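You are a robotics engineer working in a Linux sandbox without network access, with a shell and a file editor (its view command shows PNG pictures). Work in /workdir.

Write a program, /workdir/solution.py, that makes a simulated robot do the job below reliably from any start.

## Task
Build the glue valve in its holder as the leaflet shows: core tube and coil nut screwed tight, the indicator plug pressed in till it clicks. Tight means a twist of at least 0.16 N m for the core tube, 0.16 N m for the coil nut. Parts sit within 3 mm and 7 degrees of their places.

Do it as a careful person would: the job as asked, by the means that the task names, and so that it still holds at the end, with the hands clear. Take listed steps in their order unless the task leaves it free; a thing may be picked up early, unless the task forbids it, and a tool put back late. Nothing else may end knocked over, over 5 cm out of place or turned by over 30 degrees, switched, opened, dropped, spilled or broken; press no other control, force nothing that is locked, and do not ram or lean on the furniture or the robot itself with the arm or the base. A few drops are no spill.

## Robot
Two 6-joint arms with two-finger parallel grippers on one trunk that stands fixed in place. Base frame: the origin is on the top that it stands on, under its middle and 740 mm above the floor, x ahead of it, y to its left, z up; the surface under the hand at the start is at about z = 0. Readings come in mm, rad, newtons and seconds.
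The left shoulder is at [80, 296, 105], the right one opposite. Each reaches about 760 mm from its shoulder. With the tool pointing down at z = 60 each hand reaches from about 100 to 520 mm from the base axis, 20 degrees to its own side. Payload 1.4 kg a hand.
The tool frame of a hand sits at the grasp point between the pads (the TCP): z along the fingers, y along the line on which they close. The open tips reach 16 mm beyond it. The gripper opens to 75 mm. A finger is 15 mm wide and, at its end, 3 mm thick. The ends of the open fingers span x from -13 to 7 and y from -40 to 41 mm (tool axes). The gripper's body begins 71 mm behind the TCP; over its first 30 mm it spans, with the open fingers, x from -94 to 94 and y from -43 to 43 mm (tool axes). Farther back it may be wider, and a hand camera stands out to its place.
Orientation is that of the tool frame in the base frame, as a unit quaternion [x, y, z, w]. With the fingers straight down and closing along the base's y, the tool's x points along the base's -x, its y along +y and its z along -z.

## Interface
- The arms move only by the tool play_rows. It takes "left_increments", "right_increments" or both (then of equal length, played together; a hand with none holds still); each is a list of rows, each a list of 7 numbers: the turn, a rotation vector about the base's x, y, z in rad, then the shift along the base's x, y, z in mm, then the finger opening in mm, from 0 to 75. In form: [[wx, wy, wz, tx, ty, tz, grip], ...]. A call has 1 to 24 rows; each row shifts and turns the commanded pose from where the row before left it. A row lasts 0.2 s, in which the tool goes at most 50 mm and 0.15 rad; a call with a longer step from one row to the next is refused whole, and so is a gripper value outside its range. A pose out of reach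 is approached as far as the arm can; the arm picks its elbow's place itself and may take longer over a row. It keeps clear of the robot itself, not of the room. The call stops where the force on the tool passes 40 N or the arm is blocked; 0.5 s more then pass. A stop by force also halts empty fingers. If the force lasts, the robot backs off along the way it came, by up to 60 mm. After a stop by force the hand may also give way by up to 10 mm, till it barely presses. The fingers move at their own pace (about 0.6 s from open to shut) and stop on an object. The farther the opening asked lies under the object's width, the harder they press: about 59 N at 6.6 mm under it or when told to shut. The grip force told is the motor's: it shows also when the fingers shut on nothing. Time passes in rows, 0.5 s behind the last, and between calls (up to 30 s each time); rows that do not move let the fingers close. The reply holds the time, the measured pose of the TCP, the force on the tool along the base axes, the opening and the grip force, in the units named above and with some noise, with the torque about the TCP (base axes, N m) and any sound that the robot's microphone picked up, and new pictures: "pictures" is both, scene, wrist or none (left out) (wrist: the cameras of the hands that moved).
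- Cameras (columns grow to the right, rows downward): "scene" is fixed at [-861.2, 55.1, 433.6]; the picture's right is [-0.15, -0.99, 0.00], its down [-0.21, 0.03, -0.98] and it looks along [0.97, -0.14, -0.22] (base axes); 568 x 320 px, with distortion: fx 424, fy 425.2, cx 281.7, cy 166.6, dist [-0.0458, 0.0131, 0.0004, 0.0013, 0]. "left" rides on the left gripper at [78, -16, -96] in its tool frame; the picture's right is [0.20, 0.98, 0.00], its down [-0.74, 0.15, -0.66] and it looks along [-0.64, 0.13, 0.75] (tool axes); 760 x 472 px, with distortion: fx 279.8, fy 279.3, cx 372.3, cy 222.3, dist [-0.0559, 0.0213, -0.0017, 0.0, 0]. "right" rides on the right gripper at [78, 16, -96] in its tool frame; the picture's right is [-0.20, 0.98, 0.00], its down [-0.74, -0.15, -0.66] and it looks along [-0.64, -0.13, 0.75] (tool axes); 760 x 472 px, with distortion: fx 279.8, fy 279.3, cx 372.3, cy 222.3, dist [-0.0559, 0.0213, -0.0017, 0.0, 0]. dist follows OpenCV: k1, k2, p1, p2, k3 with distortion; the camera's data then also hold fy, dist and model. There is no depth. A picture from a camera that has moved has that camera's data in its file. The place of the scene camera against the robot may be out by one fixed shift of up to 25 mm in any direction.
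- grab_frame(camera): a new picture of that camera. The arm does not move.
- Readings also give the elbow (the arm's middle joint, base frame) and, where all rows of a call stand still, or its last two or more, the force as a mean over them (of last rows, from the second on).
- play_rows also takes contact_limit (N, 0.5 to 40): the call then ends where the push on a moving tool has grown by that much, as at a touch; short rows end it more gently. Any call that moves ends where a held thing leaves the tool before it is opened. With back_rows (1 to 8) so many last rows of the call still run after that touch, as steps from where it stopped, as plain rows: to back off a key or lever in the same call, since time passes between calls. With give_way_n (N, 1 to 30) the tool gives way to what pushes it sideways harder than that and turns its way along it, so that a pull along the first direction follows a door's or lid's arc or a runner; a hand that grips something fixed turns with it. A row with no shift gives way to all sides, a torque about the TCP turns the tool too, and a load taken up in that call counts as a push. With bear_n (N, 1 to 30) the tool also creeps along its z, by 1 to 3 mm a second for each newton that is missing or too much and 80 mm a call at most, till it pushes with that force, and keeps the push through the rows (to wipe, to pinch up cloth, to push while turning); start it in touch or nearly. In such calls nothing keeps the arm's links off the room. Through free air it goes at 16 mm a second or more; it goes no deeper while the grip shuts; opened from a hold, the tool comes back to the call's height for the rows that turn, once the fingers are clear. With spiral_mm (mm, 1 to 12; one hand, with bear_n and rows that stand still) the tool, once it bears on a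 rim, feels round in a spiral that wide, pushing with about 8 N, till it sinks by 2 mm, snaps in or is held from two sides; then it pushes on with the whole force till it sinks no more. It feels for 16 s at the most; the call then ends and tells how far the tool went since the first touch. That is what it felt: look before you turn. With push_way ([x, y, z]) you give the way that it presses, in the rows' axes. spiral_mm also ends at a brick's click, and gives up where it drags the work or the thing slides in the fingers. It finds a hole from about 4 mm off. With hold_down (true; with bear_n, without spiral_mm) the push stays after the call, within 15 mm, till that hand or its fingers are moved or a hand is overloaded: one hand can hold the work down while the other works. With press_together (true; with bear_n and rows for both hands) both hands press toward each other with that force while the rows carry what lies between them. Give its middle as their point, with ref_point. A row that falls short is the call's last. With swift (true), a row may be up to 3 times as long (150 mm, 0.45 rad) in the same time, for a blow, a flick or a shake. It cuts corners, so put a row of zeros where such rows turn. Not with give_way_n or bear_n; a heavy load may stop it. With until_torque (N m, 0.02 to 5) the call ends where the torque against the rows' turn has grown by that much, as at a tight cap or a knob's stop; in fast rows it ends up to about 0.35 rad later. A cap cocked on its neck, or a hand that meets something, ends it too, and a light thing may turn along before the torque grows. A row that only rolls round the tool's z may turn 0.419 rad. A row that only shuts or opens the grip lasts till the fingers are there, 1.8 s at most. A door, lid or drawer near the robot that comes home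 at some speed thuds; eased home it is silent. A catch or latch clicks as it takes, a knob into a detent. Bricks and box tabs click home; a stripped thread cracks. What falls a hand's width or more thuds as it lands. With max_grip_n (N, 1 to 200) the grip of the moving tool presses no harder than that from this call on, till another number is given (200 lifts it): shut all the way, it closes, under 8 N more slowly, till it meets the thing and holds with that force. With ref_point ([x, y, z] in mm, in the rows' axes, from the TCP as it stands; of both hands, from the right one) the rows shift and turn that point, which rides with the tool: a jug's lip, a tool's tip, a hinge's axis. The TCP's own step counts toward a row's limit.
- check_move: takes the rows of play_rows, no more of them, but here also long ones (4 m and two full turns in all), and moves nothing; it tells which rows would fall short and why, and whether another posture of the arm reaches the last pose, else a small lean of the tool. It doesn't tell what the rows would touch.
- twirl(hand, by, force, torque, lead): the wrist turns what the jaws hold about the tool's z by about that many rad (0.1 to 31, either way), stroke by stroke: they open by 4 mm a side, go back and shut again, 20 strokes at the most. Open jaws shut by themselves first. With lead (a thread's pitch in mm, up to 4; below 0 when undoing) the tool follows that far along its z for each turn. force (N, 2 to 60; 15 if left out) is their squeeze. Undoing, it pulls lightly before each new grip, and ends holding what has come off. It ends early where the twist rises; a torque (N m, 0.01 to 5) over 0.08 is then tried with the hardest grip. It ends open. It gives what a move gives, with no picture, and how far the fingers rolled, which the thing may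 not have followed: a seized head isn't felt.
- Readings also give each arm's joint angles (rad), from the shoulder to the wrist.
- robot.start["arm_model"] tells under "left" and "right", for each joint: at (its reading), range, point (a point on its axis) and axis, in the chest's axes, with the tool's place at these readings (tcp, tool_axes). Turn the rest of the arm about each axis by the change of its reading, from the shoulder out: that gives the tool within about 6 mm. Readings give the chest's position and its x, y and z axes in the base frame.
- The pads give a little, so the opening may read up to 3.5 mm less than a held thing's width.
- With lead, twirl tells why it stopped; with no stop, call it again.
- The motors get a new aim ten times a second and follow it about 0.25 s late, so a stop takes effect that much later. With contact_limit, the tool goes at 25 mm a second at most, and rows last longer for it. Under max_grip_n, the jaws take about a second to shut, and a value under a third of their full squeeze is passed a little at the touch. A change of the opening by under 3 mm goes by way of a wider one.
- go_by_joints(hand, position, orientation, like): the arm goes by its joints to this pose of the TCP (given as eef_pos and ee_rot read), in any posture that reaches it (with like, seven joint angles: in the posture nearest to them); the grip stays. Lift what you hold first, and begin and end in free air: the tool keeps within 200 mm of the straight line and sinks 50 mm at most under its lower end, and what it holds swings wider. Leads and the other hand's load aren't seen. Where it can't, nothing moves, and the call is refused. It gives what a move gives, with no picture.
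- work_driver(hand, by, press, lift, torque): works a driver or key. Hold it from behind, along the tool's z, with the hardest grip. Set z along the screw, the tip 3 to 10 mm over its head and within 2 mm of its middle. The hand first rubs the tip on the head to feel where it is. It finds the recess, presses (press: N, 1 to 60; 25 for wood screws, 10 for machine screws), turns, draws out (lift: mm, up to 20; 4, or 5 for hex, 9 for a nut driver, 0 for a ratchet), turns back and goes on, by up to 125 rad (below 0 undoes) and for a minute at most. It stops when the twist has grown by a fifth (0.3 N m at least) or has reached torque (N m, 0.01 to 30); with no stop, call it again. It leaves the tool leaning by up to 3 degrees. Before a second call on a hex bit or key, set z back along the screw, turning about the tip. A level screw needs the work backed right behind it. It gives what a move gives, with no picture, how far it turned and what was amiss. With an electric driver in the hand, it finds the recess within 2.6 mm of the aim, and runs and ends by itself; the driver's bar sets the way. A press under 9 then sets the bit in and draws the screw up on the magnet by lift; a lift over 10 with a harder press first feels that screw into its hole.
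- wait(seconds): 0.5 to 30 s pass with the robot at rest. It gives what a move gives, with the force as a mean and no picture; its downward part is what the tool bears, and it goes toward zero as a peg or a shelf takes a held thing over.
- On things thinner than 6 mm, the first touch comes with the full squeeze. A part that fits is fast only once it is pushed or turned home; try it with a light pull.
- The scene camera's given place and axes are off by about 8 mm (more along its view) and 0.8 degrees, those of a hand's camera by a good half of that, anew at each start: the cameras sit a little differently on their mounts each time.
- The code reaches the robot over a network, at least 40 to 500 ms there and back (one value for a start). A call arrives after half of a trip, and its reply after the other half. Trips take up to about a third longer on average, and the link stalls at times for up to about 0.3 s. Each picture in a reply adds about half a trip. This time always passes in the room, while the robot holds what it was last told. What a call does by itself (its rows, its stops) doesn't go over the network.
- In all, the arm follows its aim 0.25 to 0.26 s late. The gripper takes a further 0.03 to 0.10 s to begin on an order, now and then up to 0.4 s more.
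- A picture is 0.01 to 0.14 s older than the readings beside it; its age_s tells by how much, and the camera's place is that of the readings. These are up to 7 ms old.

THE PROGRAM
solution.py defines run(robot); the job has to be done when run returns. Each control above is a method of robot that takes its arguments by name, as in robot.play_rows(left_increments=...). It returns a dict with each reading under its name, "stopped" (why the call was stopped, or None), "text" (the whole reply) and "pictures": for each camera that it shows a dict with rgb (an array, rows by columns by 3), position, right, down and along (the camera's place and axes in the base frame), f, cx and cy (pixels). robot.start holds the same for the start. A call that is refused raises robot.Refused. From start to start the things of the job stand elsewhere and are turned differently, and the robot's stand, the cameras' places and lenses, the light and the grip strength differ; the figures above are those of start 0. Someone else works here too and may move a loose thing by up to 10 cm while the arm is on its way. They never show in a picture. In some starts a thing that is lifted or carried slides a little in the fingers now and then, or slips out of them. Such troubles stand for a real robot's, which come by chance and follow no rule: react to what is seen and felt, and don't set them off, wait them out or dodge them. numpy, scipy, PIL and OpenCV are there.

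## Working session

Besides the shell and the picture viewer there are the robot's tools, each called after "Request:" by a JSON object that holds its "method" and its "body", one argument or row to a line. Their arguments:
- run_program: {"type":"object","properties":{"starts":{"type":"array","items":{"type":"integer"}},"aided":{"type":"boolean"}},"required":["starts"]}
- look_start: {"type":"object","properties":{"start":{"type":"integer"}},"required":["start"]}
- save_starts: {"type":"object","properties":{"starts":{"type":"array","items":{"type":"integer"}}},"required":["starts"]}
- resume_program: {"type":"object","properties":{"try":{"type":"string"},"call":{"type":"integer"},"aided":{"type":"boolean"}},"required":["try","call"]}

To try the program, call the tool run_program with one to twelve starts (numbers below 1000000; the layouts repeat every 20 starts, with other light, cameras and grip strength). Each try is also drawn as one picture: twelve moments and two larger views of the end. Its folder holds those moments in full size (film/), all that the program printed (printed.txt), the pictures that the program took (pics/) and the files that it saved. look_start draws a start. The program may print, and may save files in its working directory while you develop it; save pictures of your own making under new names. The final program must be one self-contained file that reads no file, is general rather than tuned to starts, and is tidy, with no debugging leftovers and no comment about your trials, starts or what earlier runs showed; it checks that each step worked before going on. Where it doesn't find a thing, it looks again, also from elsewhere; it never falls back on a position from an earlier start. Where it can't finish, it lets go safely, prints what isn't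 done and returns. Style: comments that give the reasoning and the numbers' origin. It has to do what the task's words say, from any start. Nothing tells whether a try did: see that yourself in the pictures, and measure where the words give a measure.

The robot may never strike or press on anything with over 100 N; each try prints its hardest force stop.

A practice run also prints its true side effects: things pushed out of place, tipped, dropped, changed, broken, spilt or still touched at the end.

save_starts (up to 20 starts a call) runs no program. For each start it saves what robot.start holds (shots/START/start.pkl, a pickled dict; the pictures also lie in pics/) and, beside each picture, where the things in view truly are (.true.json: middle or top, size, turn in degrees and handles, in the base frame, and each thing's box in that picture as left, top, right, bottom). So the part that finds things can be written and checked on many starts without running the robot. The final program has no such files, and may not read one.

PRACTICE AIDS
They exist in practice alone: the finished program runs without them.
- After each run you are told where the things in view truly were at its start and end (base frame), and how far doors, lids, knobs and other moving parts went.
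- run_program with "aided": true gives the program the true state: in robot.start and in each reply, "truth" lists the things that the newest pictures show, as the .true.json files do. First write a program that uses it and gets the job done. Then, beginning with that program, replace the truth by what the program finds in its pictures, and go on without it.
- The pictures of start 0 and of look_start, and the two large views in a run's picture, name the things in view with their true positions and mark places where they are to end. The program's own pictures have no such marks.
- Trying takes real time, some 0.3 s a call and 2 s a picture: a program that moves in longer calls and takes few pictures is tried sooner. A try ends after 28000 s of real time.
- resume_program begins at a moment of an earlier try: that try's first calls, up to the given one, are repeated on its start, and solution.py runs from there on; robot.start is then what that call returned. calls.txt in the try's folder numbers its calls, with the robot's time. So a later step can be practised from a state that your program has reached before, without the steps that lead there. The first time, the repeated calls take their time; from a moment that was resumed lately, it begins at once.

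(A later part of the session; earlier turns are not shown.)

```bash
cd /workdir; cat src/a_head.py src/b_solids.py src/c_models.py
```

```text
"""Build the glue valve in its holder with two soft arms and their hand cameras.

Units are mm, rad and N; a pose is a 4 x 4 matrix; a small change of a pose is a
shift of its origin followed by a rotation vector (six numbers).
"""
import functools
import itertools

import cv2
import numpy as np
from scipy.spatial import ConvexHull

HANDS = ('right', 'left')
DEG = np.pi / 180
X, Y, Z = np.eye(3)


class Trouble(Exception):
    """A step did not work out; the text says what was seen or felt."""


# ---------------------------------------------------------------- poses

def skew(v):
    return np.cross(np.eye(3), np.asarray(v, float)[..., None, :])


def rot(v):
    """Rotation matrix of a rotation vector, or of a stack of them."""
    K = skew(v)
    a = np.linalg.norm(v, axis=-1)[..., None, None]
    return np.eye(3) + np.sinc(a / np.pi) * K + np.sinc(a / 2 / np.pi) ** 2 / 2 * K @ K


def rotvec(T):
    return cv2.Rodrigues(np.ascontiguousarray(T[:3, :3]))[0].ravel()


def pose(p=(0, 0, 0), R=np.eye(3)):
    T = np.zeros(np.broadcast_shapes(np.shape(p)[:-1], R.shape[:-2]) + (4, 4))
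    T[..., :3, :3], T[..., :3, 3], T[..., 3, 3] = R, p, 1
    return T


def turn(axis, degrees):
    return pose(R=rot(np.multiply.outer(np.radians(degrees), axis)))


def inv(T):
    return np.linalg.inv(T)


def apply(T, points):
    return np.asarray(points, float) @ T[:3, :3].T + T[:3, 3]


def norm(v):
    return np.linalg.norm(v, axis=-1)


def unit(v):
    return v / np.maximum(norm(v), 1e-12)[..., None]


def nudge(T, change):
    return pose(T[:3, 3] + change[:3], rot(change[3:]) @ T[:3, :3])


def change_to(T, start):
    """The change that nudges `start` to T."""
    return np.r_[T[:3, 3] - start[:3, 3], rotvec(T[:3, :3] @ start[:3, :3].T)]


def carry(lever):
    """Maps the change of a pose to that of a point fixed to it, `lever` away."""
    M = np.eye(6)
    M[:3, 3:] = -skew(lever)
    return M


def twice(T):
    """Turns both halves of a change by the rotation of T."""
    return np.kron(np.eye(2), T[:3, :3])


def spread(mm, degrees):
    """Covariance of a pose from standard deviations (one number or three each)."""
    return np.diag(np.r_[np.ones(3) * mm, np.ones(3) * degrees * DEG] ** 2)


def heading(v):
    return np.degrees(np.arctan2(v[1], v[0]))


def angle_between(u, v):
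    return np.degrees(np.arccos(np.clip(unit(u) @ unit(v), -1, 1)))


# ---------------------------------------------------------------- solids
# A model is a list of solids. Each solid tells the edges that an eye sees of it,
# where rays hit it, and how far points are from it.

class Lathe:
    """A turned solid: (radius, height) points, up the outside and then inward."""

    def __init__(self, paint, profile, T=np.eye(4), mute=()):
        self.paint, self.profile, self.T, self.back = paint, np.array(profile, float), T, inv(T)
        self.rings = [p for i, p in enumerate(self.profile) if p[0] > .5 and i not in mute]
        (r0, z0), (r1, z1) = self.profile[:-1].T, self.profile[1:].T
        self.bands = np.array([r0, z0, r1, z1])
        self.walls = self.bands[:, z1 > z0] if (z1 > z0).any() else self.bands
        r, z = r0.max(), self.profile[:, 1]
        self.corners = apply(T, list(itertools.product((-r, r), (-r, r), (z.min(), z.max()))))

    def edges(self, eye, gap):
        eye = apply(self.back, eye)
        points, ways = [np.zeros((0, 3))], [np.zeros((0, 3))]
        for r, z in self.rings:
            a = np.linspace(0, 2 * np.pi, max(8, int(2 * np.pi * r / gap)), endpoint=False)
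            points.append(np.c_[r * np.cos(a), r * np.sin(a), z + 0 * a])
            ways.append(np.c_[-np.sin(a), np.cos(a), 0 * a])
        for r0, z0, r1, z1 in self.walls.T:
            if z1 - z0 < .9:
                continue
            # A cone's outline lies where its tangent plane passes through the eye.
            c = (r0 + (r1 - r0) * (eye[2] - z0) / (z1 - z0)) / max(norm(eye[:2]), 1e-6)
            for a in np.arctan2(eye[1], eye[0]) + np.arccos(c) * np.array([1, -1]) if abs(c) < 1 else ():
                out = np.array([np.cos(a), np.sin(a), 0])
                add_line(points, ways, r0 * out + z0 * Z, r1 * out + z1 * Z, gap)
        return apply(self.T, np.vstack(points)), np.vstack(ways) @ self.T[:3, :3].T

    def hit(self, eye, rays):
        e, d = apply(self.back, eye), rays @ self.T[:3, :3]
        r0, z0, r1, z1 = self.bands[:, :, None]
        rise = np.where(z1 == z0, 1e-3, z1 - z0)
        slope = (r1 - r0) / rise
        u, w = r0 + slope * (e[2] - z0), slope * d[:, 2]
        a, b, c = d[:, 0] ** 2 + d[:, 1] ** 2 - w * w, d[:, :2] @ e[:2] - u * w, e[:2] @ e[:2] - u * u
        with np.errstate(all='ignore'):
            t = (np.sqrt(b * b - a * c) * [[[1]], [[-1]]] - b) / a
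            share = (e[2] + t * d[:, 2] - z0) / rise
            return np.where((share >= 0) & (share <= 1) & (t > 0), t, np.inf).min((0, 1))

    def distance(self, points):
        p = apply(self.back, points)
        r0, z0, r1, z1 = self.walls[:, :, None]
        aside, along = norm(p[:, :2]) - np.maximum(r0, r1), np.maximum(z0 - p[:, 2], p[:, 2] - z1)
        outside = np.hypot(np.maximum(aside, 0), np.maximum(along, 0))
        return (outside + np.minimum(np.maximum(aside, along), 0)).min(0)


class Hull:
    """A convex solid. `lines` is 'all', 'outline' or None: the edges that show."""

    def __init__(self, paint, corners, lines='all'):
        self.paint, self.corners, self.lines = paint, np.array(corners, float), lines
        hull = ConvexHull(self.corners)
        self.faces = hull.equations
        self.creases = sorted(
            (*sorted(np.delete(corner_ids, k)), f, g)
            for f, (corner_ids, beside) in enumerate(zip(hull.simplices, hull.neighbors))
            for k, g in enumerate(beside) if g > f and self.faces[f, :3] @ self.faces[g, :3] < .9999)

    def edges(self, eye, gap):
        points, ways = [np.zeros((0, 3))], [np.zeros((0, 3))]
        front = self.faces @ np.r_[eye, 1] > 0
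        for i, j, f, g in self.creases if self.lines else ():
            if front[f] != front[g] or front[f] and self.lines == 'all':
                add_line(points, ways, self.corners[i], self.corners[j], gap)
        return np.vstack(points), np.vstack(ways)

    def hit(self, eye, rays):
        rate = rays @ self.faces[:, :3].T
        t = -(self.faces @ np.r_[eye, 1]) / np.where(rate == 0, 1e-12, rate)
        enter, leave = np.where(rate < 0, t, -np.inf).max(1), np.where(rate >= 0, t, np.inf).min(1)
        return np.where((enter < leave) & (enter > 0), enter, np.inf)

    def distance(self, points):
        return (points @ self.faces[:, :3].T + self.faces[:, 3]).max(1)


def add_line(points, ways, a, b, gap):
    n = int(norm(b - a) / gap + .5)
    points.append(a + np.outer((np.arange(n) + .5) / max(n, 1), b - a))
    ways.append(np.tile(unit(b - a), (n, 1)))


def box(paint, x, y, z, lines='all'):
    return Hull(paint, list(itertools.product(x, y, z)), lines)


def corners_of(model):
    return np.vstack([solid.corners for solid in model])


def first_hit(placed, eye, rays):
    """How far each ray gets among (model, pose) pairs."""
    reach = np.full(len(rays), np.inf)
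    for model, T in placed:
        e, d = apply(inv(T), eye), rays @ T[:3, :3]
        corners = corners_of(model)
        middle = (corners.min(0) + corners.max(0)) / 2
        near = norm(np.cross(d, middle - e)) < norm(corners - middle).max()
        for solid in model if near.any() else ():
            reach[near] = np.minimum(reach[near], solid.hit(e, d[near]))
    return reach


# ---------------------------------------------------------------- the things' shapes
# Measured in close pictures. A part's origin is the middle of its lower end, z is its axis as
# it sits in the valve, and x points to the red inlet or the socket.

def holder_model(g=(62, 44, 27, 6.7, 24.5, 35.8, 18.9, 8.9, 52.2, 34.1, 7.1, 1.75, 6)):
    a, b, c, plate, floor, top, pocket, notch, bolt_x, bolt_y, washer, thick, hole = g
    model = [box('maroon', (-a, a), (-b, b), (0, plate)),
             box('steel', (-c, c), (-c, c), (plate, floor)),
             box('steel', (-c, -pocket), (-c, c), (floor, top)),
             Lathe('steel', [(hole, floor + .1), (0, floor + .1)])]
    for s in (1, -1):
        model += [box('steel', (-pocket, c), (s * pocket, s * c), (floor, top)),
                  box('steel', (pocket, c), (s * notch, s * pocket), (floor, top))]
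        for x in (bolt_x, -bolt_x):
            T = pose((x, s * bolt_y, plate))
            model += [Lathe('steel', [(washer, 0), (washer, thick), (0, thick)], T, mute=(0,)),
                      Lathe('steel', [(4.7, thick), (4.7, thick + 4), (0, thick + 4)], T, mute=(0, 1))]
    return model


@functools.lru_cache(100)
def hand_model(opening):
    """The fingers, their rail and the motor, in the tool frame."""
    model = [box('black', (-72, -10), (-64, 64), (-84, -60), None),
             box('black', (-78, -8), (-43, 43), (-130, -84), None)]
    for s in (1, -1):
        tip = [(7.2, 3.2, 16.2), (7.2, -.2, 16.2), (-2.7, -.5, 13.8), (-2.7, 2.6, 13.8)]
        knee = [(7.4, 6.2, -8), (7.4, 0, -8), (-21.6, -.3, -8), (-21.6, 3, -8)]
        root = [(7.4, 26, -58), (7.4, 3.5, -58), (-62, 1.4, -58), (-62, 10, -58)]
        model += [Hull('black', (np.array(ends + knee) + Y * opening / 2) * [1, s, 1], 'outline')
                  for ends in (tip, root)]
    return model


def along_x(height):
    return pose((0, 0, height)) @ turn(Y, 90)


def band(paint, radius, low, high):
    return Lathe(paint, [(radius + .05, low), (radius + .05, high)])


MODELS = {
    'holder': holder_model(),
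    'body': [box('blue', (-18, 18), (-18, 18), (0, 26)),
             Lathe('steel', [(9.85, 26), (9.85, 35.7), (6.75, 35.7), (6.75, 26)], mute=(3,)),
             Lathe('brass', [(6.2, 18), (6.2, 28.8), (0, 28.8)], along_x(11)),
             Lathe('red', [(4.5, 28.8), (4.5, 33), (0, 33)], along_x(11))],
    'nozzle': [Lathe('brass', [(0, 0), (.85, 0), (3.6, 8.3), (3.6, 20.5), (6.45, 20.8), (6.45, 34), (3.85, 34), (0, 26)],
                     mute=(2, 3))],
    'needle': [Lathe('steel', [(0, 0), (.6, 0), (1.1, 2), (1.1, 14.3), (6.3, 14.8), (6.3, 40), (2.9, 40), (2.9, 48), (0, 48)],
                     mute=(2, 3)),
               band('black', 6.3, 30.1, 32.8)],
    'spring': [Lathe('steel', [(6, 0), (6, 18), (4.4, 18), (4.4, 0)], mute=(0, 3))],
    'tube': [Lathe('steel', [(0, 0), (14.7, 0), (14.7, 15), (8.9, 15), (8.9, 50), (3.8, 50), (3.8, 64.8), (0, 64.8)])],
    'coil': [Lathe('black', [(0, 0), (17.9, 0), (17.9, 35.8), (9.5, 35.8), (9.5, 0)], mute=(4,)),
             band('yellow', 17.9, 27.6, 33.1), band('steel', 17.9, 2, 8.6),
             box('black', (14, 44.8), (-10.9, 10.9), (6.3, 26)),
             box('black', (24.8, 40.8), (-5.5, 5.5), (25, 26.05))],
    'nut': [Lathe('brass', [(0, 0), (10, 0), (10, 4), (13.5, 4.5), (13.5, 14.5), (12.3, 16), (4.3, 16), (4.3, 0)],
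                  mute=(1, 2, 4, 7))],
    'plug': [box('cream', (-10.8, 10.8), (-8.9, 8.9), (9, 32.8)),
             Lathe('orange', [(3.2, 32.8), (3.2, 35), (0, 35)], mute=(1,)),
             box('black', (-7.5, 7.5), (-5, 5), (0, 9))],
    'rack': [box('black', (-90, 90), (-26, 26), (0, 30))],
    'leaflet': [Hull('paper', [(x, y, z) for x in (-210, 210) for y, z in ((-96, 0), (40, 265), (96, 0))])],
}
PARTS = ('body', 'nozzle', 'needle', 'spring', 'tube', 'coil', 'nut', 'plug')     # the leaflet's order
```

```bash
cd /workdir; cat src/d_view.py src/e_links.py src/f_belief.py
```

```text
# ---------------------------------------------------------------- pictures

class View:
    """A picture without lens distortion, and the pose T of its camera."""

    def __init__(self, picture, T):
        self.T = T
        self.K = np.array([[picture['f'], 0, picture['cx']],
                           [0, picture.get('fy', picture['f']), picture['cy']], [0, 0, 1]])
        self.size = np.array(picture['rgb'].shape[1::-1])
        maps = cv2.initUndistortRectifyMap(self.K, np.array(picture.get('dist', np.zeros(5)), float), None,
                                           self.K, tuple(map(int, self.size)), cv2.CV_32FC1)
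        self.rgb = cv2.remap(picture['rgb'], *maps, cv2.INTER_CUBIC, borderMode=cv2.BORDER_REPLICATE)
        lab = cv2.cvtColor(self.rgb.astype(np.float32) / 255, cv2.COLOR_RGB2Lab)
        self.lab = cv2.GaussianBlur(lab, (0, 0), .6)
        # Edge directions as doubled angles, so that both sides of a line agree; a step
        # of 3 Lab units a pixel, a little above the grain, counts half.
        gx, gy = (cv2.Sobel(self.lab, cv2.CV_32F, *d) / 8 for d in ((1, 0), (0, 1)))
        xx, xy, yy = (gx * gx).sum(2), (gx * gy).sum(2), (gy * gy).sum(2)
        self.grain = cv2.GaussianBlur(np.dstack([xx - yy, 2 * xy]) / (xx + yy + 9)[..., None], (0, 0), 1)

    @property
    def eye(self):
        return self.T[:3, 3]

    def pixels(self, points):
        c = (points - self.eye) @ self.T[:3, :3]
        return c[..., :2] / np.maximum(c[..., 2:], 1) * self.K.diagonal()[:2] + self.K[:2, 2]

    def rays(self, uv):
        flat = (np.asarray(uv, float) - self.K[:2, 2]) / self.K.diagonal()[:2]
        return unit(np.concatenate([flat, np.ones_like(flat[..., :1])], -1)) @ self.T[:3, :3].T

    def at_height(self, uv, z):
        d = self.rays(uv)
        return self.eye + d * (z - self.eye[2]) / np.minimum(d[..., 2:], -1e-3)

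    def shows(self, points, hiding=()):
        uv = self.pixels(points)
        ok = ((uv > 3) & (uv < self.size - 4)).all(1)
        sight = points[ok] - self.eye
        ok[ok] = first_hit(hiding, self.eye, unit(sight)) > norm(sight) - .4
        return ok

    def outline(self, model, T, hiding=(), spacing=3.):
        """Visible edge points of a model, their pixels, and the normals of the edges there."""
        gap = spacing * norm(self.eye - T[:3, 3]) / self.K[0, 0]
        points, ways = map(np.vstack, zip(*(solid.edges(apply(inv(T), self.eye), gap) for solid in model)))
        points, ways = apply(T, points), ways @ T[:3, :3].T
        ok = self.shows(points, [(model, T), *hiding])
        uv = self.pixels(points[ok])
        along = unit(self.pixels(points[ok] + .1 * ways[ok]) - uv)
        return points[ok], uv, along[:, ::-1] * [-1, 1]

    def nearest_edges(self, uv, normals, reach):
        """Offset (pixels) and weight (0 to 1) of the best edge along each normal."""
        steps = np.arange(-reach - 1, reach + 1.01, .5)
        at = uv[:, None] + steps[:, None] * normals[:, None]
        along = normals[:, None, ::-1] * [1, -1]
        colour = sum(sample(self.lab, at + k * along) for k in (-1, 0, 1)) / 3
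        slope = norm(colour[:, 2:] - colour[:, :-2])
        before, here, after = slope[:, :-2], slope[:, 1:-1], slope[:, 2:]
        peak = (here >= before) & (here > after)
        offset = steps[2:-2] + .25 * (before - after) / np.minimum(before - 2 * here + after, -1e-6)
        merit = np.where(peak, here / (here + 4) * np.exp(-.5 * (offset / (.6 * reach)) ** 2), 0)
        best = np.arange(len(uv)), merit.argmax(1)
        return offset[best] * peak[best], peak[best] * here[best] ** 2 / (here[best] ** 2 + 9)

    def sensitivity(self, points, normals, origin):
        """Pixels along the normals for each change of a pose at `origin`."""
        c = (points - self.eye) @ self.T[:3, :3]
        m = normals * self.K.diagonal()[:2]
        g = np.c_[m, -(m * c[:, :2]).sum(1) / c[:, 2]] / c[:, 2:] @ self.T[:3, :3].T
        return np.c_[g, np.cross(points - origin, g)]

    def slide(self, model, T, reach, hiding=()):
        """Shift a model across the picture, by up to `reach` pixels, till it lies on edges."""
        points, uv, n = self.outline(model, T, hiding, 4.)
        if len(uv) < 8:
            return T, 0
        steps = np.arange(-int(reach), int(reach) + 1)
        shifts = np.stack(np.meshgrid(steps, steps), -1).reshape(-1, 2)
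        grain = sample(self.grain, uv + shifts[:, None])
        score = (grain[..., 0] * (n[:, 0] ** 2 - n[:, 1] ** 2) + grain[..., 1] * 2 * n.prod(1)).mean(1)
        middle = points.mean(0)
        ray = self.rays(self.pixels(middle) + shifts[score.argmax()])
        return pose(self.eye + ray * norm(middle - self.eye) - middle) @ T, score.max()


def sample(image, uv):
    uv = uv.astype(np.float32)
    return cv2.remap(image, uv[..., 0], uv[..., 1], cv2.INTER_LINEAR, borderMode=cv2.BORDER_REPLICATE)


class Fit:
    """A model laid on the edges of a picture, near a pose that is known to `cov`.

    quality is the share of its edges that were found. info and pull are the picture's own
    part of the normal equations for the change from the expected pose.
    """

    def __init__(self, view, model, expected, cov, hiding=(), start=None, reaches=(5, 3.5, 2.5, 1.5, 1.5)):
        self.T = expected if start is None else start
        self.quality, self.count, self.surprise = 0, 0, 0
        prior = inv(cov + spread(.01, .01))
        for reach in reaches:
            points, uv, normals = view.outline(model, self.T, hiding)
            if len(uv) < 8:
                self.quality = 0
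                return
            offset, weight = view.nearest_edges(uv, normals, reach)
            A = view.sensitivity(points, normals, self.T[:3, 3])
            so_far, step = change_to(self.T, expected), np.zeros(6)
            for _ in range(5):
                miss = offset - A @ step
                weighted = A.T * weight / (1 + (miss / (.35 * reach)) ** 2) ** 2
                self.info = weighted @ A
                step = np.linalg.solve(self.info + prior, weighted @ offset - prior @ so_far)
            self.T = nudge(self.T, step)
        change = change_to(self.T, expected)
        self.pull = (self.info + prior) @ change
        self.surprise = np.sqrt(change @ prior @ change)
        self.quality, self.count = np.mean(weight * np.exp(-.5 * (miss / .6) ** 2)), len(uv)


# ---------------------------------------------------------------- kinematics

JOINTS = [0, 1, 3, 4, 5, 6]                 # of the seven readings, the third is no joint


class Links:
    """An arm as drawn: a swivel, three parallel hinges, a wrist swing and a roll.

    Its tool stands at Rz(q0) Ry(q1 + q2 + q3) Rx(q4) Rz(q5), and the last two axes meet, so
    both ways of the kinematics have a closed form. The methods take stacks of postures.
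    """

    def __init__(self, model, chest):
        point, axis = np.array(model['point'])[JOINTS] + chest, np.array(model['axis'])[JOINTS]
        self.sense = np.where([1, 0, 0, 0, 1, 1], np.sign(axis[0, 2]), 1)   # one arm counts mirrored
        self.range = np.sort(self.posture(np.transpose(model['range'])), axis=0).T
        wrist = point[4] + axis[4] * (axis[4] @ (point[5] - point[4]))
        chain = np.array([*point[:4], wrist, np.array(model['tcp']) + chest])
        self.base = chain[0]
        frames = self.frames(self.posture(model['at']))[[0, 1, 2, 3, 5]]
        self.links = np.einsum('kji,kj->ki', frames, np.diff(chain, axis=0)) * [1, 0, 1]

    def posture(self, readings):
        return (np.array(readings)[..., JOINTS] - [0, 0, 0, 0, np.pi / 2, 0]) * self.sense

    @staticmethod
    def frames(q):
        turns = rot(q[..., None] * [Z, Y, Y, Y, X, Z])
        return np.stack(list(itertools.accumulate(np.moveaxis(turns, -3, 0), np.matmul)), -3)

    def chain(self, q):
        """Tool pose; points on the six axes; the six axes."""
        R = self.frames(q)
        steps = (R[..., [0, 1, 2, 3, 5], :, :] @ self.links[..., None])[..., 0]
        points = self.base + np.cumsum(np.insert(steps, 0, 0, axis=-2), -2)
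        axes = (R @ np.array([Z, Y, Y, Y, X, Z])[..., None])[..., 0]
        return pose(points[..., 5, :], R[..., 5, :, :]), points[..., [0, 1, 2, 3, 4, 4], :], axes

    def tool(self, q):
        return self.chain(q)[0]

    def jacobian(self, q):
        T, points, axes = self.chain(q)
        return np.vstack([np.cross(axes, T[:3, 3] - points).T, axes.T])

    def angles(self, T):
        """Joint angles (elbow up) for tool poses; NaN where the arm is too short."""
        wrist = T[..., :3, 3] - T[..., :3, :3] @ self.links[4] - self.base
        swivel = np.arctan2(wrist[..., 1], wrist[..., 0])
        M = rot(-swivel[..., None] * Z) @ T[..., :3, :3]
        pitch = np.arctan2(M[..., 0, 2], M[..., 2, 2]) % (2 * np.pi)
        # In the arm's plane, as complex numbers z + i x, a hinge multiplies by exp(i q).
        post, upper, fore, palm = self.links[:4, 2] + 1j * self.links[:4, 0]
        span = wrist[..., 2] + 1j * norm(wrist[..., :2]) - post - palm * np.exp(1j * pitch)
        with np.errstate(invalid='ignore'):
            bend = np.arccos((abs(span) ** 2 - abs(upper) ** 2 - abs(fore) ** 2) / (2 * abs(upper * fore)))
        elbow = bend - np.angle(fore / upper)
        shoulder = np.angle(span * np.conj(upper + fore * np.exp(1j * elbow)))
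        return np.stack([swivel, shoulder, elbow, pitch - shoulder - elbow,
                         -np.arcsin(M[..., 1, 2].clip(-1, 1)), np.arctan2(M[..., 1, 0], M[..., 1, 1])], -1)

    def slack(self, q):
        """Degrees to the nearest joint limit; negative where q is no solution."""
        room = np.minimum(q - self.range[:, 0], self.range[:, 1] - q).min(-1)
        return np.nan_to_num(room / DEG, nan=-90)

    def weight(self, q):
        """Torque of the arm's weight on each joint (N m), from rough masses of the links."""
        T, points, axes = self.chain(q)
        hand = T[..., :3, 3] + T[..., :3, :3] @ [-30, 0, -85]
        middles = np.stack([*np.moveaxis(points[..., 1:5, :] + points[..., 2:, :], -2, 0) / 2, hand], -2)
        beyond = np.triu(np.ones((6, 6)))[:, 1:] * [1.3, 1., .45, .4, .75]
        lever = beyond @ middles - beyond.sum(1)[:, None] * points
        return (np.cross(lever, -9.81e-3 * Z) * axes).sum(-1)


# ---------------------------------------------------------------- what is known, and how well

class Belief:
    """One Kalman filter over the arms' errors, the cameras' mounts and the poses of all things.

    A frame is a pair: a pose, and its Jacobian by the filter's state.
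    """

    def __init__(self, sizes):
        ends = np.cumsum(list(sizes.values()))
        self.rows = {key: slice(end - n, end) for (key, n), end in zip(sizes.items(), ends)}
        self.value = {}
        self.P = np.zeros((ends[-1], ends[-1]))

    def put(self, key, value, cov, tie=None):
        """Set a block anew; `tie` tells how it depends on the present state."""
        rows = self.rows[key]
        tie = np.zeros((len(cov), len(self.P))) if tie is None else tie
        cross = tie @ self.P
        self.P[rows], self.P[:, rows] = cross, cross.T
        self.P[rows, rows] = cross @ tie.T + cov
        self.value[key] = value

    def loosen(self, key, cov):
        self.P[self.rows[key], self.rows[key]] += cov

    def fade(self, key, keep, cov):
        rows = self.rows[key]
        self.put(key, keep * self.value[key], cov, keep * np.eye(len(self.P))[rows])

    def ground(self):
        return np.eye(4), np.zeros((6, len(self.P)))

    def frame(self, key, parent):
        (T, G), local = parent, self.value[key]
        G = carry(T[:3, :3] @ local[:3, 3]) @ G
        G[:, self.rows[key]] += twice(T)
        return T @ local, G

    def cov(self, G):
        return G @ self.P @ G.T

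    def learn(self, G, info, pull):
        """Take in a measurement of G x, given by its normal equations."""
        gain = self.P @ G.T @ inv(np.eye(len(G)) + info @ self.cov(G))
        step = gain @ pull
        self.P -= gain @ info @ G @ self.P
        self.P = (self.P + self.P.T) / 2
        for key, old in self.value.items():
            change = step[self.rows[key]]
            self.value[key] = nudge(old, change) if old.ndim == 2 else old + change


def against(frame, other):
    """Jacobian of one frame as it appears to another (in the base's axes)."""
    return frame[1] - carry(frame[0][:3, 3] - other[0][:3, 3]) @ other[1]


# The links stand off the motors' readings by fixed offsets, by bending under their weight
# (degrees per N m), by play (degrees, behind the last movement) and by a rest that changes
# with the posture. Means and spreads were measured by looking at the holder from many sides.
ERRORS = np.r_[np.zeros(6), 0, .05, .15, .3, .7, 0, -.1, -.04, -.01, -.04, -.08, -.08] * DEG
ERRORS_SD = np.r_[np.full(6, 1.5), 0, .05, .08, .3, .4, 0, .04, .03, .03, .04, .04, .04] * DEG
REST_SD = np.array([.06, .06, .08, .15, .15, .15]) * DEG


class Arm:
    """An arm as it truly stands."""

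    def __init__(self, name, start, belief):
        self.name, self.belief = name, belief
        self.links = Links(start['arm_model'][name], np.array(start['chest position']))
        self.q = self.links.posture(start[name + '_joint angles'])
        self.play = np.zeros(6)
        self.read(start)
        picture = start['pictures'][name]
        axes = np.array([picture['right'], picture['down'], picture['along']]).T
        given = pose(picture['position'], rot(rotvec(axes)))
        belief.put((name, 'errors'), ERRORS, np.diag(ERRORS_SD ** 2))
        belief.put((name, 'rest'), np.zeros(6), np.diag(REST_SD ** 2))
        belief.put((name, 'foot'), pose(self.links.base), spread(.5, .1))
        belief.put((name, 'flange'), np.eye(4), spread(.7, .3))
        belief.put((name, 'camera'), inv(self.links.tool(self.q)) @ given, spread(5, .5))

    @staticmethod
    def blocks(name):
        return {(name, key): 18 if key == 'errors' else 6 for key in ('errors', 'rest', 'foot', 'flange', 'camera')}

    def read(self, reply):
        """Joint angles are told to 0.03 degrees, the tool's place to 0.1 mm: use both."""
        q = self.links.posture(reply[self.name + '_joint angles'])
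        J = self.links.jacobian(q)[:3]
        miss = reply[self.name + '_eef_pos'] - self.links.tool(q)[:3, 3]
        q += J.T @ np.linalg.solve(J @ J.T + (.1 / .03 / DEG) ** 2 * np.eye(3), miss)
        moved, self.q = q - self.q, q
        self.play = np.clip(self.play + moved / (.1 * DEG), -1, 1)
        self.opening = reply[self.name + '_opening']
        if (self.name, 'rest') in self.belief.value:
            keep = np.exp(-norm(moved) / .6)
            jitter = np.minimum(.015 * DEG + .1 * abs(moved), .04 * DEG)
            self.belief.fade((self.name, 'rest'), keep, np.diag((1 - keep ** 2) * REST_SD ** 2 + jitter ** 2))

    def causes(self, q, play):
        """What each of the 18 error numbers is multiplied by, as three rows of six."""
        return np.stack(np.broadcast_arrays(1., self.links.weight(q), play), -2)

    def error(self, q, play):
        errors, rest = (self.belief.value[self.name, key] for key in ('errors', 'rest'))
        return (self.causes(q, play) * errors.reshape(3, 6)).sum(-2) + rest

    def tool_frame(self, q=None, play=None):
        q, play = (self.q, self.play) if q is None else (q, play)
        true = q + self.error(q, play)
        foot, G = self.belief.frame((self.name, 'foot'), self.belief.ground())
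        T = foot @ pose(-self.links.base) @ self.links.tool(true)
        G, J = carry(T[:3, 3] - foot[:3, 3]) @ G, self.links.jacobian(true)
        G[:, self.belief.rows[self.name, 'errors']] = np.tile(J, 3) * self.causes(q, play).ravel()
        G[:, self.belief.rows[self.name, 'rest']] = J
        return self.belief.frame((self.name, 'flange'), (T, G))

    def camera_frame(self, *stance):
        return self.belief.frame((self.name, 'camera'), self.tool_frame(*stance))

    @property
    def T(self):
        return self.tool_frame()[0]

    def tool(self, q):
        """True tool poses at these readings."""
        foot, flange = (self.belief.value[self.name, key] for key in ('foot', 'flange'))
        return foot @ pose(-self.links.base) @ self.links.tool(q + self.error(q, self.play)) @ flange

    def angles(self, T):
        """The readings at which the tool truly has these poses."""
        foot, flange = (self.belief.value[self.name, key] for key in ('foot', 'flange'))
        q = true = self.links.angles(pose(self.links.base) @ inv(foot) @ T @ inv(flange))
        for _ in range(2):
            q = true - self.error(q, self.play)
        return q
```

```bash
cd /workdir; cat src/g_world.py src/h_find.py src/i_room.py
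```

```text
# ---------------------------------------------------------------- the bench as it is seen

class Shot(View):
    """A hand camera's picture, with the stance of the arm that took it."""

    def __init__(self, picture, arm):
        self.arm, self.stance = arm, (arm.q, arm.play)
        self.hand, self.seen = hand_model(round(arm.opening)), {}
        super().__init__(picture, np.eye(4))
        self.refresh()

    def refresh(self):
        self.frame = self.arm.camera_frame(*self.stance)
        self.T = self.frame[0]
        self.own_hand = self.hand, self.arm.tool_frame(*self.stance)[0]

    def free(self):
        """Mask of the pixels that the own hand does not hide."""
        uv = np.mgrid[1:self.size[1] + 2:3, 1:self.size[0] + 2:3][::-1].transpose(1, 2, 0)
        clear = np.isinf(first_hit([self.own_hand], self.eye, self.rays(uv).reshape(-1, 3)))
        clear = cv2.erode(clear.reshape(uv.shape[:2]).astype(np.uint8), np.ones((3, 3)))
        return cv2.resize(clear, None, fx=3, fy=3, interpolation=cv2.INTER_NEAREST)[:self.size[1], :self.size[0]] > 0

    def floor(self):
        """Where each pixel's ray meets the bench."""
        return self.at_height(np.mgrid[:self.size[1], :self.size[0]][::-1].transpose(1, 2, 0), 0)

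    def tint(self):
        """log(red / green), log(blue / green) and log(green), each less the bench's own.

        Taken against the wood, they hardly change with the light or the camera's colour cast.
        """
        r, g, b = np.log(cv2.GaussianBlur(self.rgb.astype(np.float32), (0, 0), .7) + 6).transpose(2, 0, 1)
        tint = np.dstack([r - g, b - g, g])
        wood = self.free & (norm(self.floor - self.eye) < 650)
        wood &= tint[..., 0] - tint[..., 1] > np.percentile((tint[..., 0] - tint[..., 1])[wood], 80) - .25
        return tint - np.median(tint[wood], axis=0)


class World:
    """The arms and the things, as far as they have been seen."""

    def __init__(self, start):
        self.belief = Belief({**Arm.blocks('right'), **Arm.blocks('left'), **dict.fromkeys(MODELS, 6)})
        self.arms = {name: Arm(name, start, self.belief) for name in HANDS}
        self.carrier = {}               # for each known thing: the arm that holds it, or None

    def frame(self, name):
        arm = self.carrier[name]
        return self.belief.frame(name, arm.tool_frame() if arm else self.belief.ground())

    def at(self, name):
        return self.frame(name)[0]

    def placed(self, but=()):
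        return [(MODELS[name], self.at(name)) for name in self.carrier if name not in but]

    def set_down(self, name, T, cov):
        self.carrier[name] = None
        self.belief.put(name, T, cov)

    def fit(self, shot, name, extra=0., slide=False):
        """Look for a known thing where it should be; `extra` widens the search."""
        shot.refresh()
        frame = self.frame(name)
        hiding = [shot.own_hand, *self.placed(but=[name])]
        T, cov = frame[0], self.belief.cov(against(frame, shot.frame)) + self.blur(shot, frame[0]) + extra
        reach = 3 * np.sqrt(cov.diagonal()[:3].max()) * shot.K[0, 0] / norm(T[:3, 3] - shot.eye)
        start = shot.slide(MODELS[name], T, min(reach, 40), hiding)[0] if reach > 3 else None
        return Fit(shot, MODELS[name], T, cov, hiding, start)

    @staticmethod
    def blur(shot, T):
        """What no number of edge points removes: a fifth of a pixel, and 0.4 % of the distance."""
        sight = T[:3, 3] - shot.eye
        cov = spread(.2 * norm(sight) / shot.K[0, 0], .3)
        cov[:3, :3] += .004 ** 2 * np.outer(sight, sight)
        return cov

    def absorb(self, shot, name, fit):
        frame = self.frame(name)
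        damp = inv(np.eye(6) + fit.info @ self.blur(shot, frame[0]))
        self.belief.learn(against(frame, shot.frame), damp @ fit.info, damp @ fit.pull)
        shot.refresh()

    def track(self, shot, names=None):
        """Fit the known things, the surest first. Leaves each one's quality in shot.seen."""
        doubt = {name: self.belief.cov(against(self.frame(name), shot.frame))[:3, :3].trace() for name in self.carrier}
        for name in sorted(names or doubt, key=lambda name: (name != 'holder', doubt[name])):
            if name == 'leaflet' or name != 'holder' and norm(self.at(name)[:3, 3] - shot.eye) > 380:
                continue
            fit = self.fit(shot, name)
            if fit.count >= 20:
                shot.seen[name] = fit
                if fit.quality > .35 and fit.surprise < 5:
                    self.absorb(shot, name, fit)

    def attach(self, name, arm):
        """From now on a thing goes with this arm's tool, or (None) stays on the bench."""
        frame, parent = self.frame(name), arm.tool_frame() if arm else self.belief.ground()
        self.belief.put(name, inv(parent[0]) @ frame[0], np.zeros((6, 6)), twice(parent[0]).T @ against(frame, parent))
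        self.carrier[name] = arm

    def learn_camera(self, arm, pictures):
        """Place the camera on its hand by the two fingertips.

        The brightest value of each pixel over several pictures leaves the dark fingers on a
        clean ground. The end of a finger, as it shows, is 6.5 mm ahead of the TCP, 1.6 mm
        outside its pad and 16 mm along the tool.
        """
        key = arm.name, 'camera'
        given = self.belief.value[key]
        view = View({**pictures[0], 'rgb': np.max([p['rgb'] for p in pictures], axis=0)}, given)
        tips = np.array([[6.5, s * (arm.opening / 2 + 1.6), 16] for s in (1, -1)])
        seen = [finger_end(view.lab[..., 0], *uv) for uv in view.pixels(tips).astype(int)]
        tips, seen, normals = np.repeat(tips, 2, 0), np.repeat(seen, 2, 0), np.tile(np.eye(2), (2, 1))
        G = np.eye(len(self.belief.P))[self.belief.rows[key]]
        change = np.zeros(6)
        for _ in range(4):
            view.T = nudge(given, change)
            A = -view.sensitivity(tips, normals, view.eye) / .3         # good to 0.3 pixels
            pull = A.T @ (((seen - view.pixels(tips)) * normals).sum(1) / .3 + A @ change)
            change = np.linalg.solve(A.T @ A + inv(self.belief.cov(G)), pull)
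        self.belief.learn(G, A.T @ A, pull)


def finger_end(lightness, u, v, zoom=6):
    """The highest pixel of the dark wedge that comes into the patch round (u, v) from below."""
    patch = cv2.resize(lightness[v - 45:v + 60, u - 50:u + 50], None, fx=zoom, fy=zoom, interpolation=cv2.INTER_CUBIC)
    level = (np.percentile(patch[-10 * zoom:], 3) + np.median(patch)) / 2
    for _ in range(2):
        labels = cv2.connectedComponents((patch < level).astype(np.uint8))[1]
        rows, columns = np.nonzero(labels == np.bincount(labels[-5 * zoom:].ravel(), minlength=2)[1:].argmax() + 1)
        y = rows.min()
        x = columns[rows < y + 2.5 * zoom].mean()
        near = patch[max(y - 5 * zoom, 0):y + 10 * zoom, max(int(x) - 8 * zoom, 0):int(x) + 8 * zoom]
        level = np.percentile(near, [3, 70]).mean()
    return np.array([u - 50, v - 45]) + (np.array([x, y]) + .5) / zoom - .5


# ---------------------------------------------------------------- finding things

def blobs(mask, least):
    """Pixel lists of the connected regions of a mask."""
    n, labels, stats, _ = cv2.connectedComponentsWithStats(mask.astype(np.uint8))
    return [np.argwhere(labels == k)[:, ::-1] for k in range(1, n) if stats[k, cv2.CC_STAT_AREA] >= least]


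def holder_guesses(world, shot):
    """Fits of the holder to the maroon patches of a picture, as (score, pose)."""
    shot.refresh()
    red, blue, light = shot.tint.transpose(2, 0, 1)
    maroon = shot.free & (red > .08) & (blue > -.1) & (red + blue > .22) & (light < -.2) & (norm(shot.floor - shot.eye) < 750)
    model, found = MODELS['holder'], []
    for uv in blobs(cv2.morphologyEx(maroon.astype(np.uint8), cv2.MORPH_CLOSE, np.ones((7, 7))), 150):
        (x, y), size, angle = cv2.minAreaRect(shot.at_height(uv, 7)[:, :2].astype(np.float32))
        if not (90 < max(size) < 170 and 55 < min(size) < 120):        # the plate is 124 x 88
            continue
        for yaw in angle + np.arange(0, 360, 90):
            T = pose((x, y, 0)) @ turn(Z, yaw)
            start = shot.slide(model, T, 12, [shot.own_hand])[0]
            fit = Fit(shot, model, T, spread(25, (4, 4, 8)), [shot.own_hand], start, (7, 5, 4, 3, 2, 1.5, 1.5))
            found.append((fit.quality * min(1, fit.count / 200) ** .5, fit))
    return sorted(found, key=lambda f: -f[0])


# ---------------------------------------------------------------- room to move

def finger_balls():
    """Balls (x, y from the pad, z, radius) that fill a finger's wedge."""
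    balls = []
    for z in (14.5, 11, 7, 2, -4, -11, -20, -30, -41, -53):
        far, thick = np.interp(-z, [-14, 8, 58], [-2.7, -21.6, -62]), np.interp(-z, [-16, 8, 58], [3.2, 6.2, 26])
        r = thick / 2
        balls += [(x, r, z, r) for x in np.linspace(7.3 - r, far + r, int(np.clip((7.3 - far) / thick, 3, 5)))]
    return np.array(balls)


FINGER = finger_balls()
PALM = np.array([(x, y, -75, 14) for x in (-58, -40, -22) for y in (-50, -25, 0, 25, 50)]
                + [(-44, 0, -112, 42), (-44, 0, -160, 42), (30, 0, -105, 24), (78, 16, -98, 22), (78, -16, -98, 22)])
POLE = [Lathe('grey', [(62, 0), (62, 110), (30, 110), (30, 900)])]      # the camera mast between the arms


def hand_balls(opening):
    finger = FINGER + [0, opening / 2, 0, 0]
    return np.vstack([finger, finger * [1, -1, 1, 1], PALM])


@functools.lru_cache
def part_points(name):
    """Points on a part's edges, as balls of no size."""
    points = np.vstack([solid.edges(eye, 7)[0] for solid in MODELS[name] for eye in (np.array([300, 200, 400.]), np.array([-300, -200, -400.]))])
    points = points[np.unique(np.round(points / 5), axis=0, return_index=True)[1]]
    return np.c_[points, np.zeros(len(points))]


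def moved_balls(T, balls):
    centres = balls[:, :3] @ np.swapaxes(T[..., :3, :3], -1, -2) + T[..., None, :3, 3]
    return np.concatenate([centres, np.broadcast_to(balls[:, 3:], centres.shape[:-1] + (1,))], -1)


def link_balls(arm, q):
    """Balls along the upper arm, forearm and wrist; the links are up to 80 mm thick."""
    joints = arm.links.chain(q)[1]
    share = np.linspace(0, 1, 6)[:, None]
    centres = np.concatenate([joints[..., k, None, :] * (1 - share) + joints[..., k + 1, None, :] * share for k in (1, 2)]
                             + [joints[..., 4:5, :]], -2)
    return np.concatenate([centres, np.full(centres.shape[:-1] + (1,), 45.)], -1)


def gap_to(placed, balls, far=40.):
    """Least distance, up to `far`, of each set of balls (n, m, 4) from (model, pose) pairs."""
    flat = balls.reshape(-1, 4)
    gap = np.full(len(flat), far)
    for model, T in placed:
        local, corners = apply(inv(T), flat[:, :3]), corners_of(model)
        outside = np.maximum(corners.min(0) - local, local - corners.max(0)).max(1)
        near = np.flatnonzero(outside - flat[:, 3] < gap)
        for solid in model if len(near) else ():
            gap[near] = np.minimum(gap[near], solid.distance(local[near]) - flat[near, 3])
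    return gap.reshape(balls.shape[:-1]).min(-1)


def height_of(balls):
    return (balls[..., 2] - balls[..., 3]).min(-1)
```

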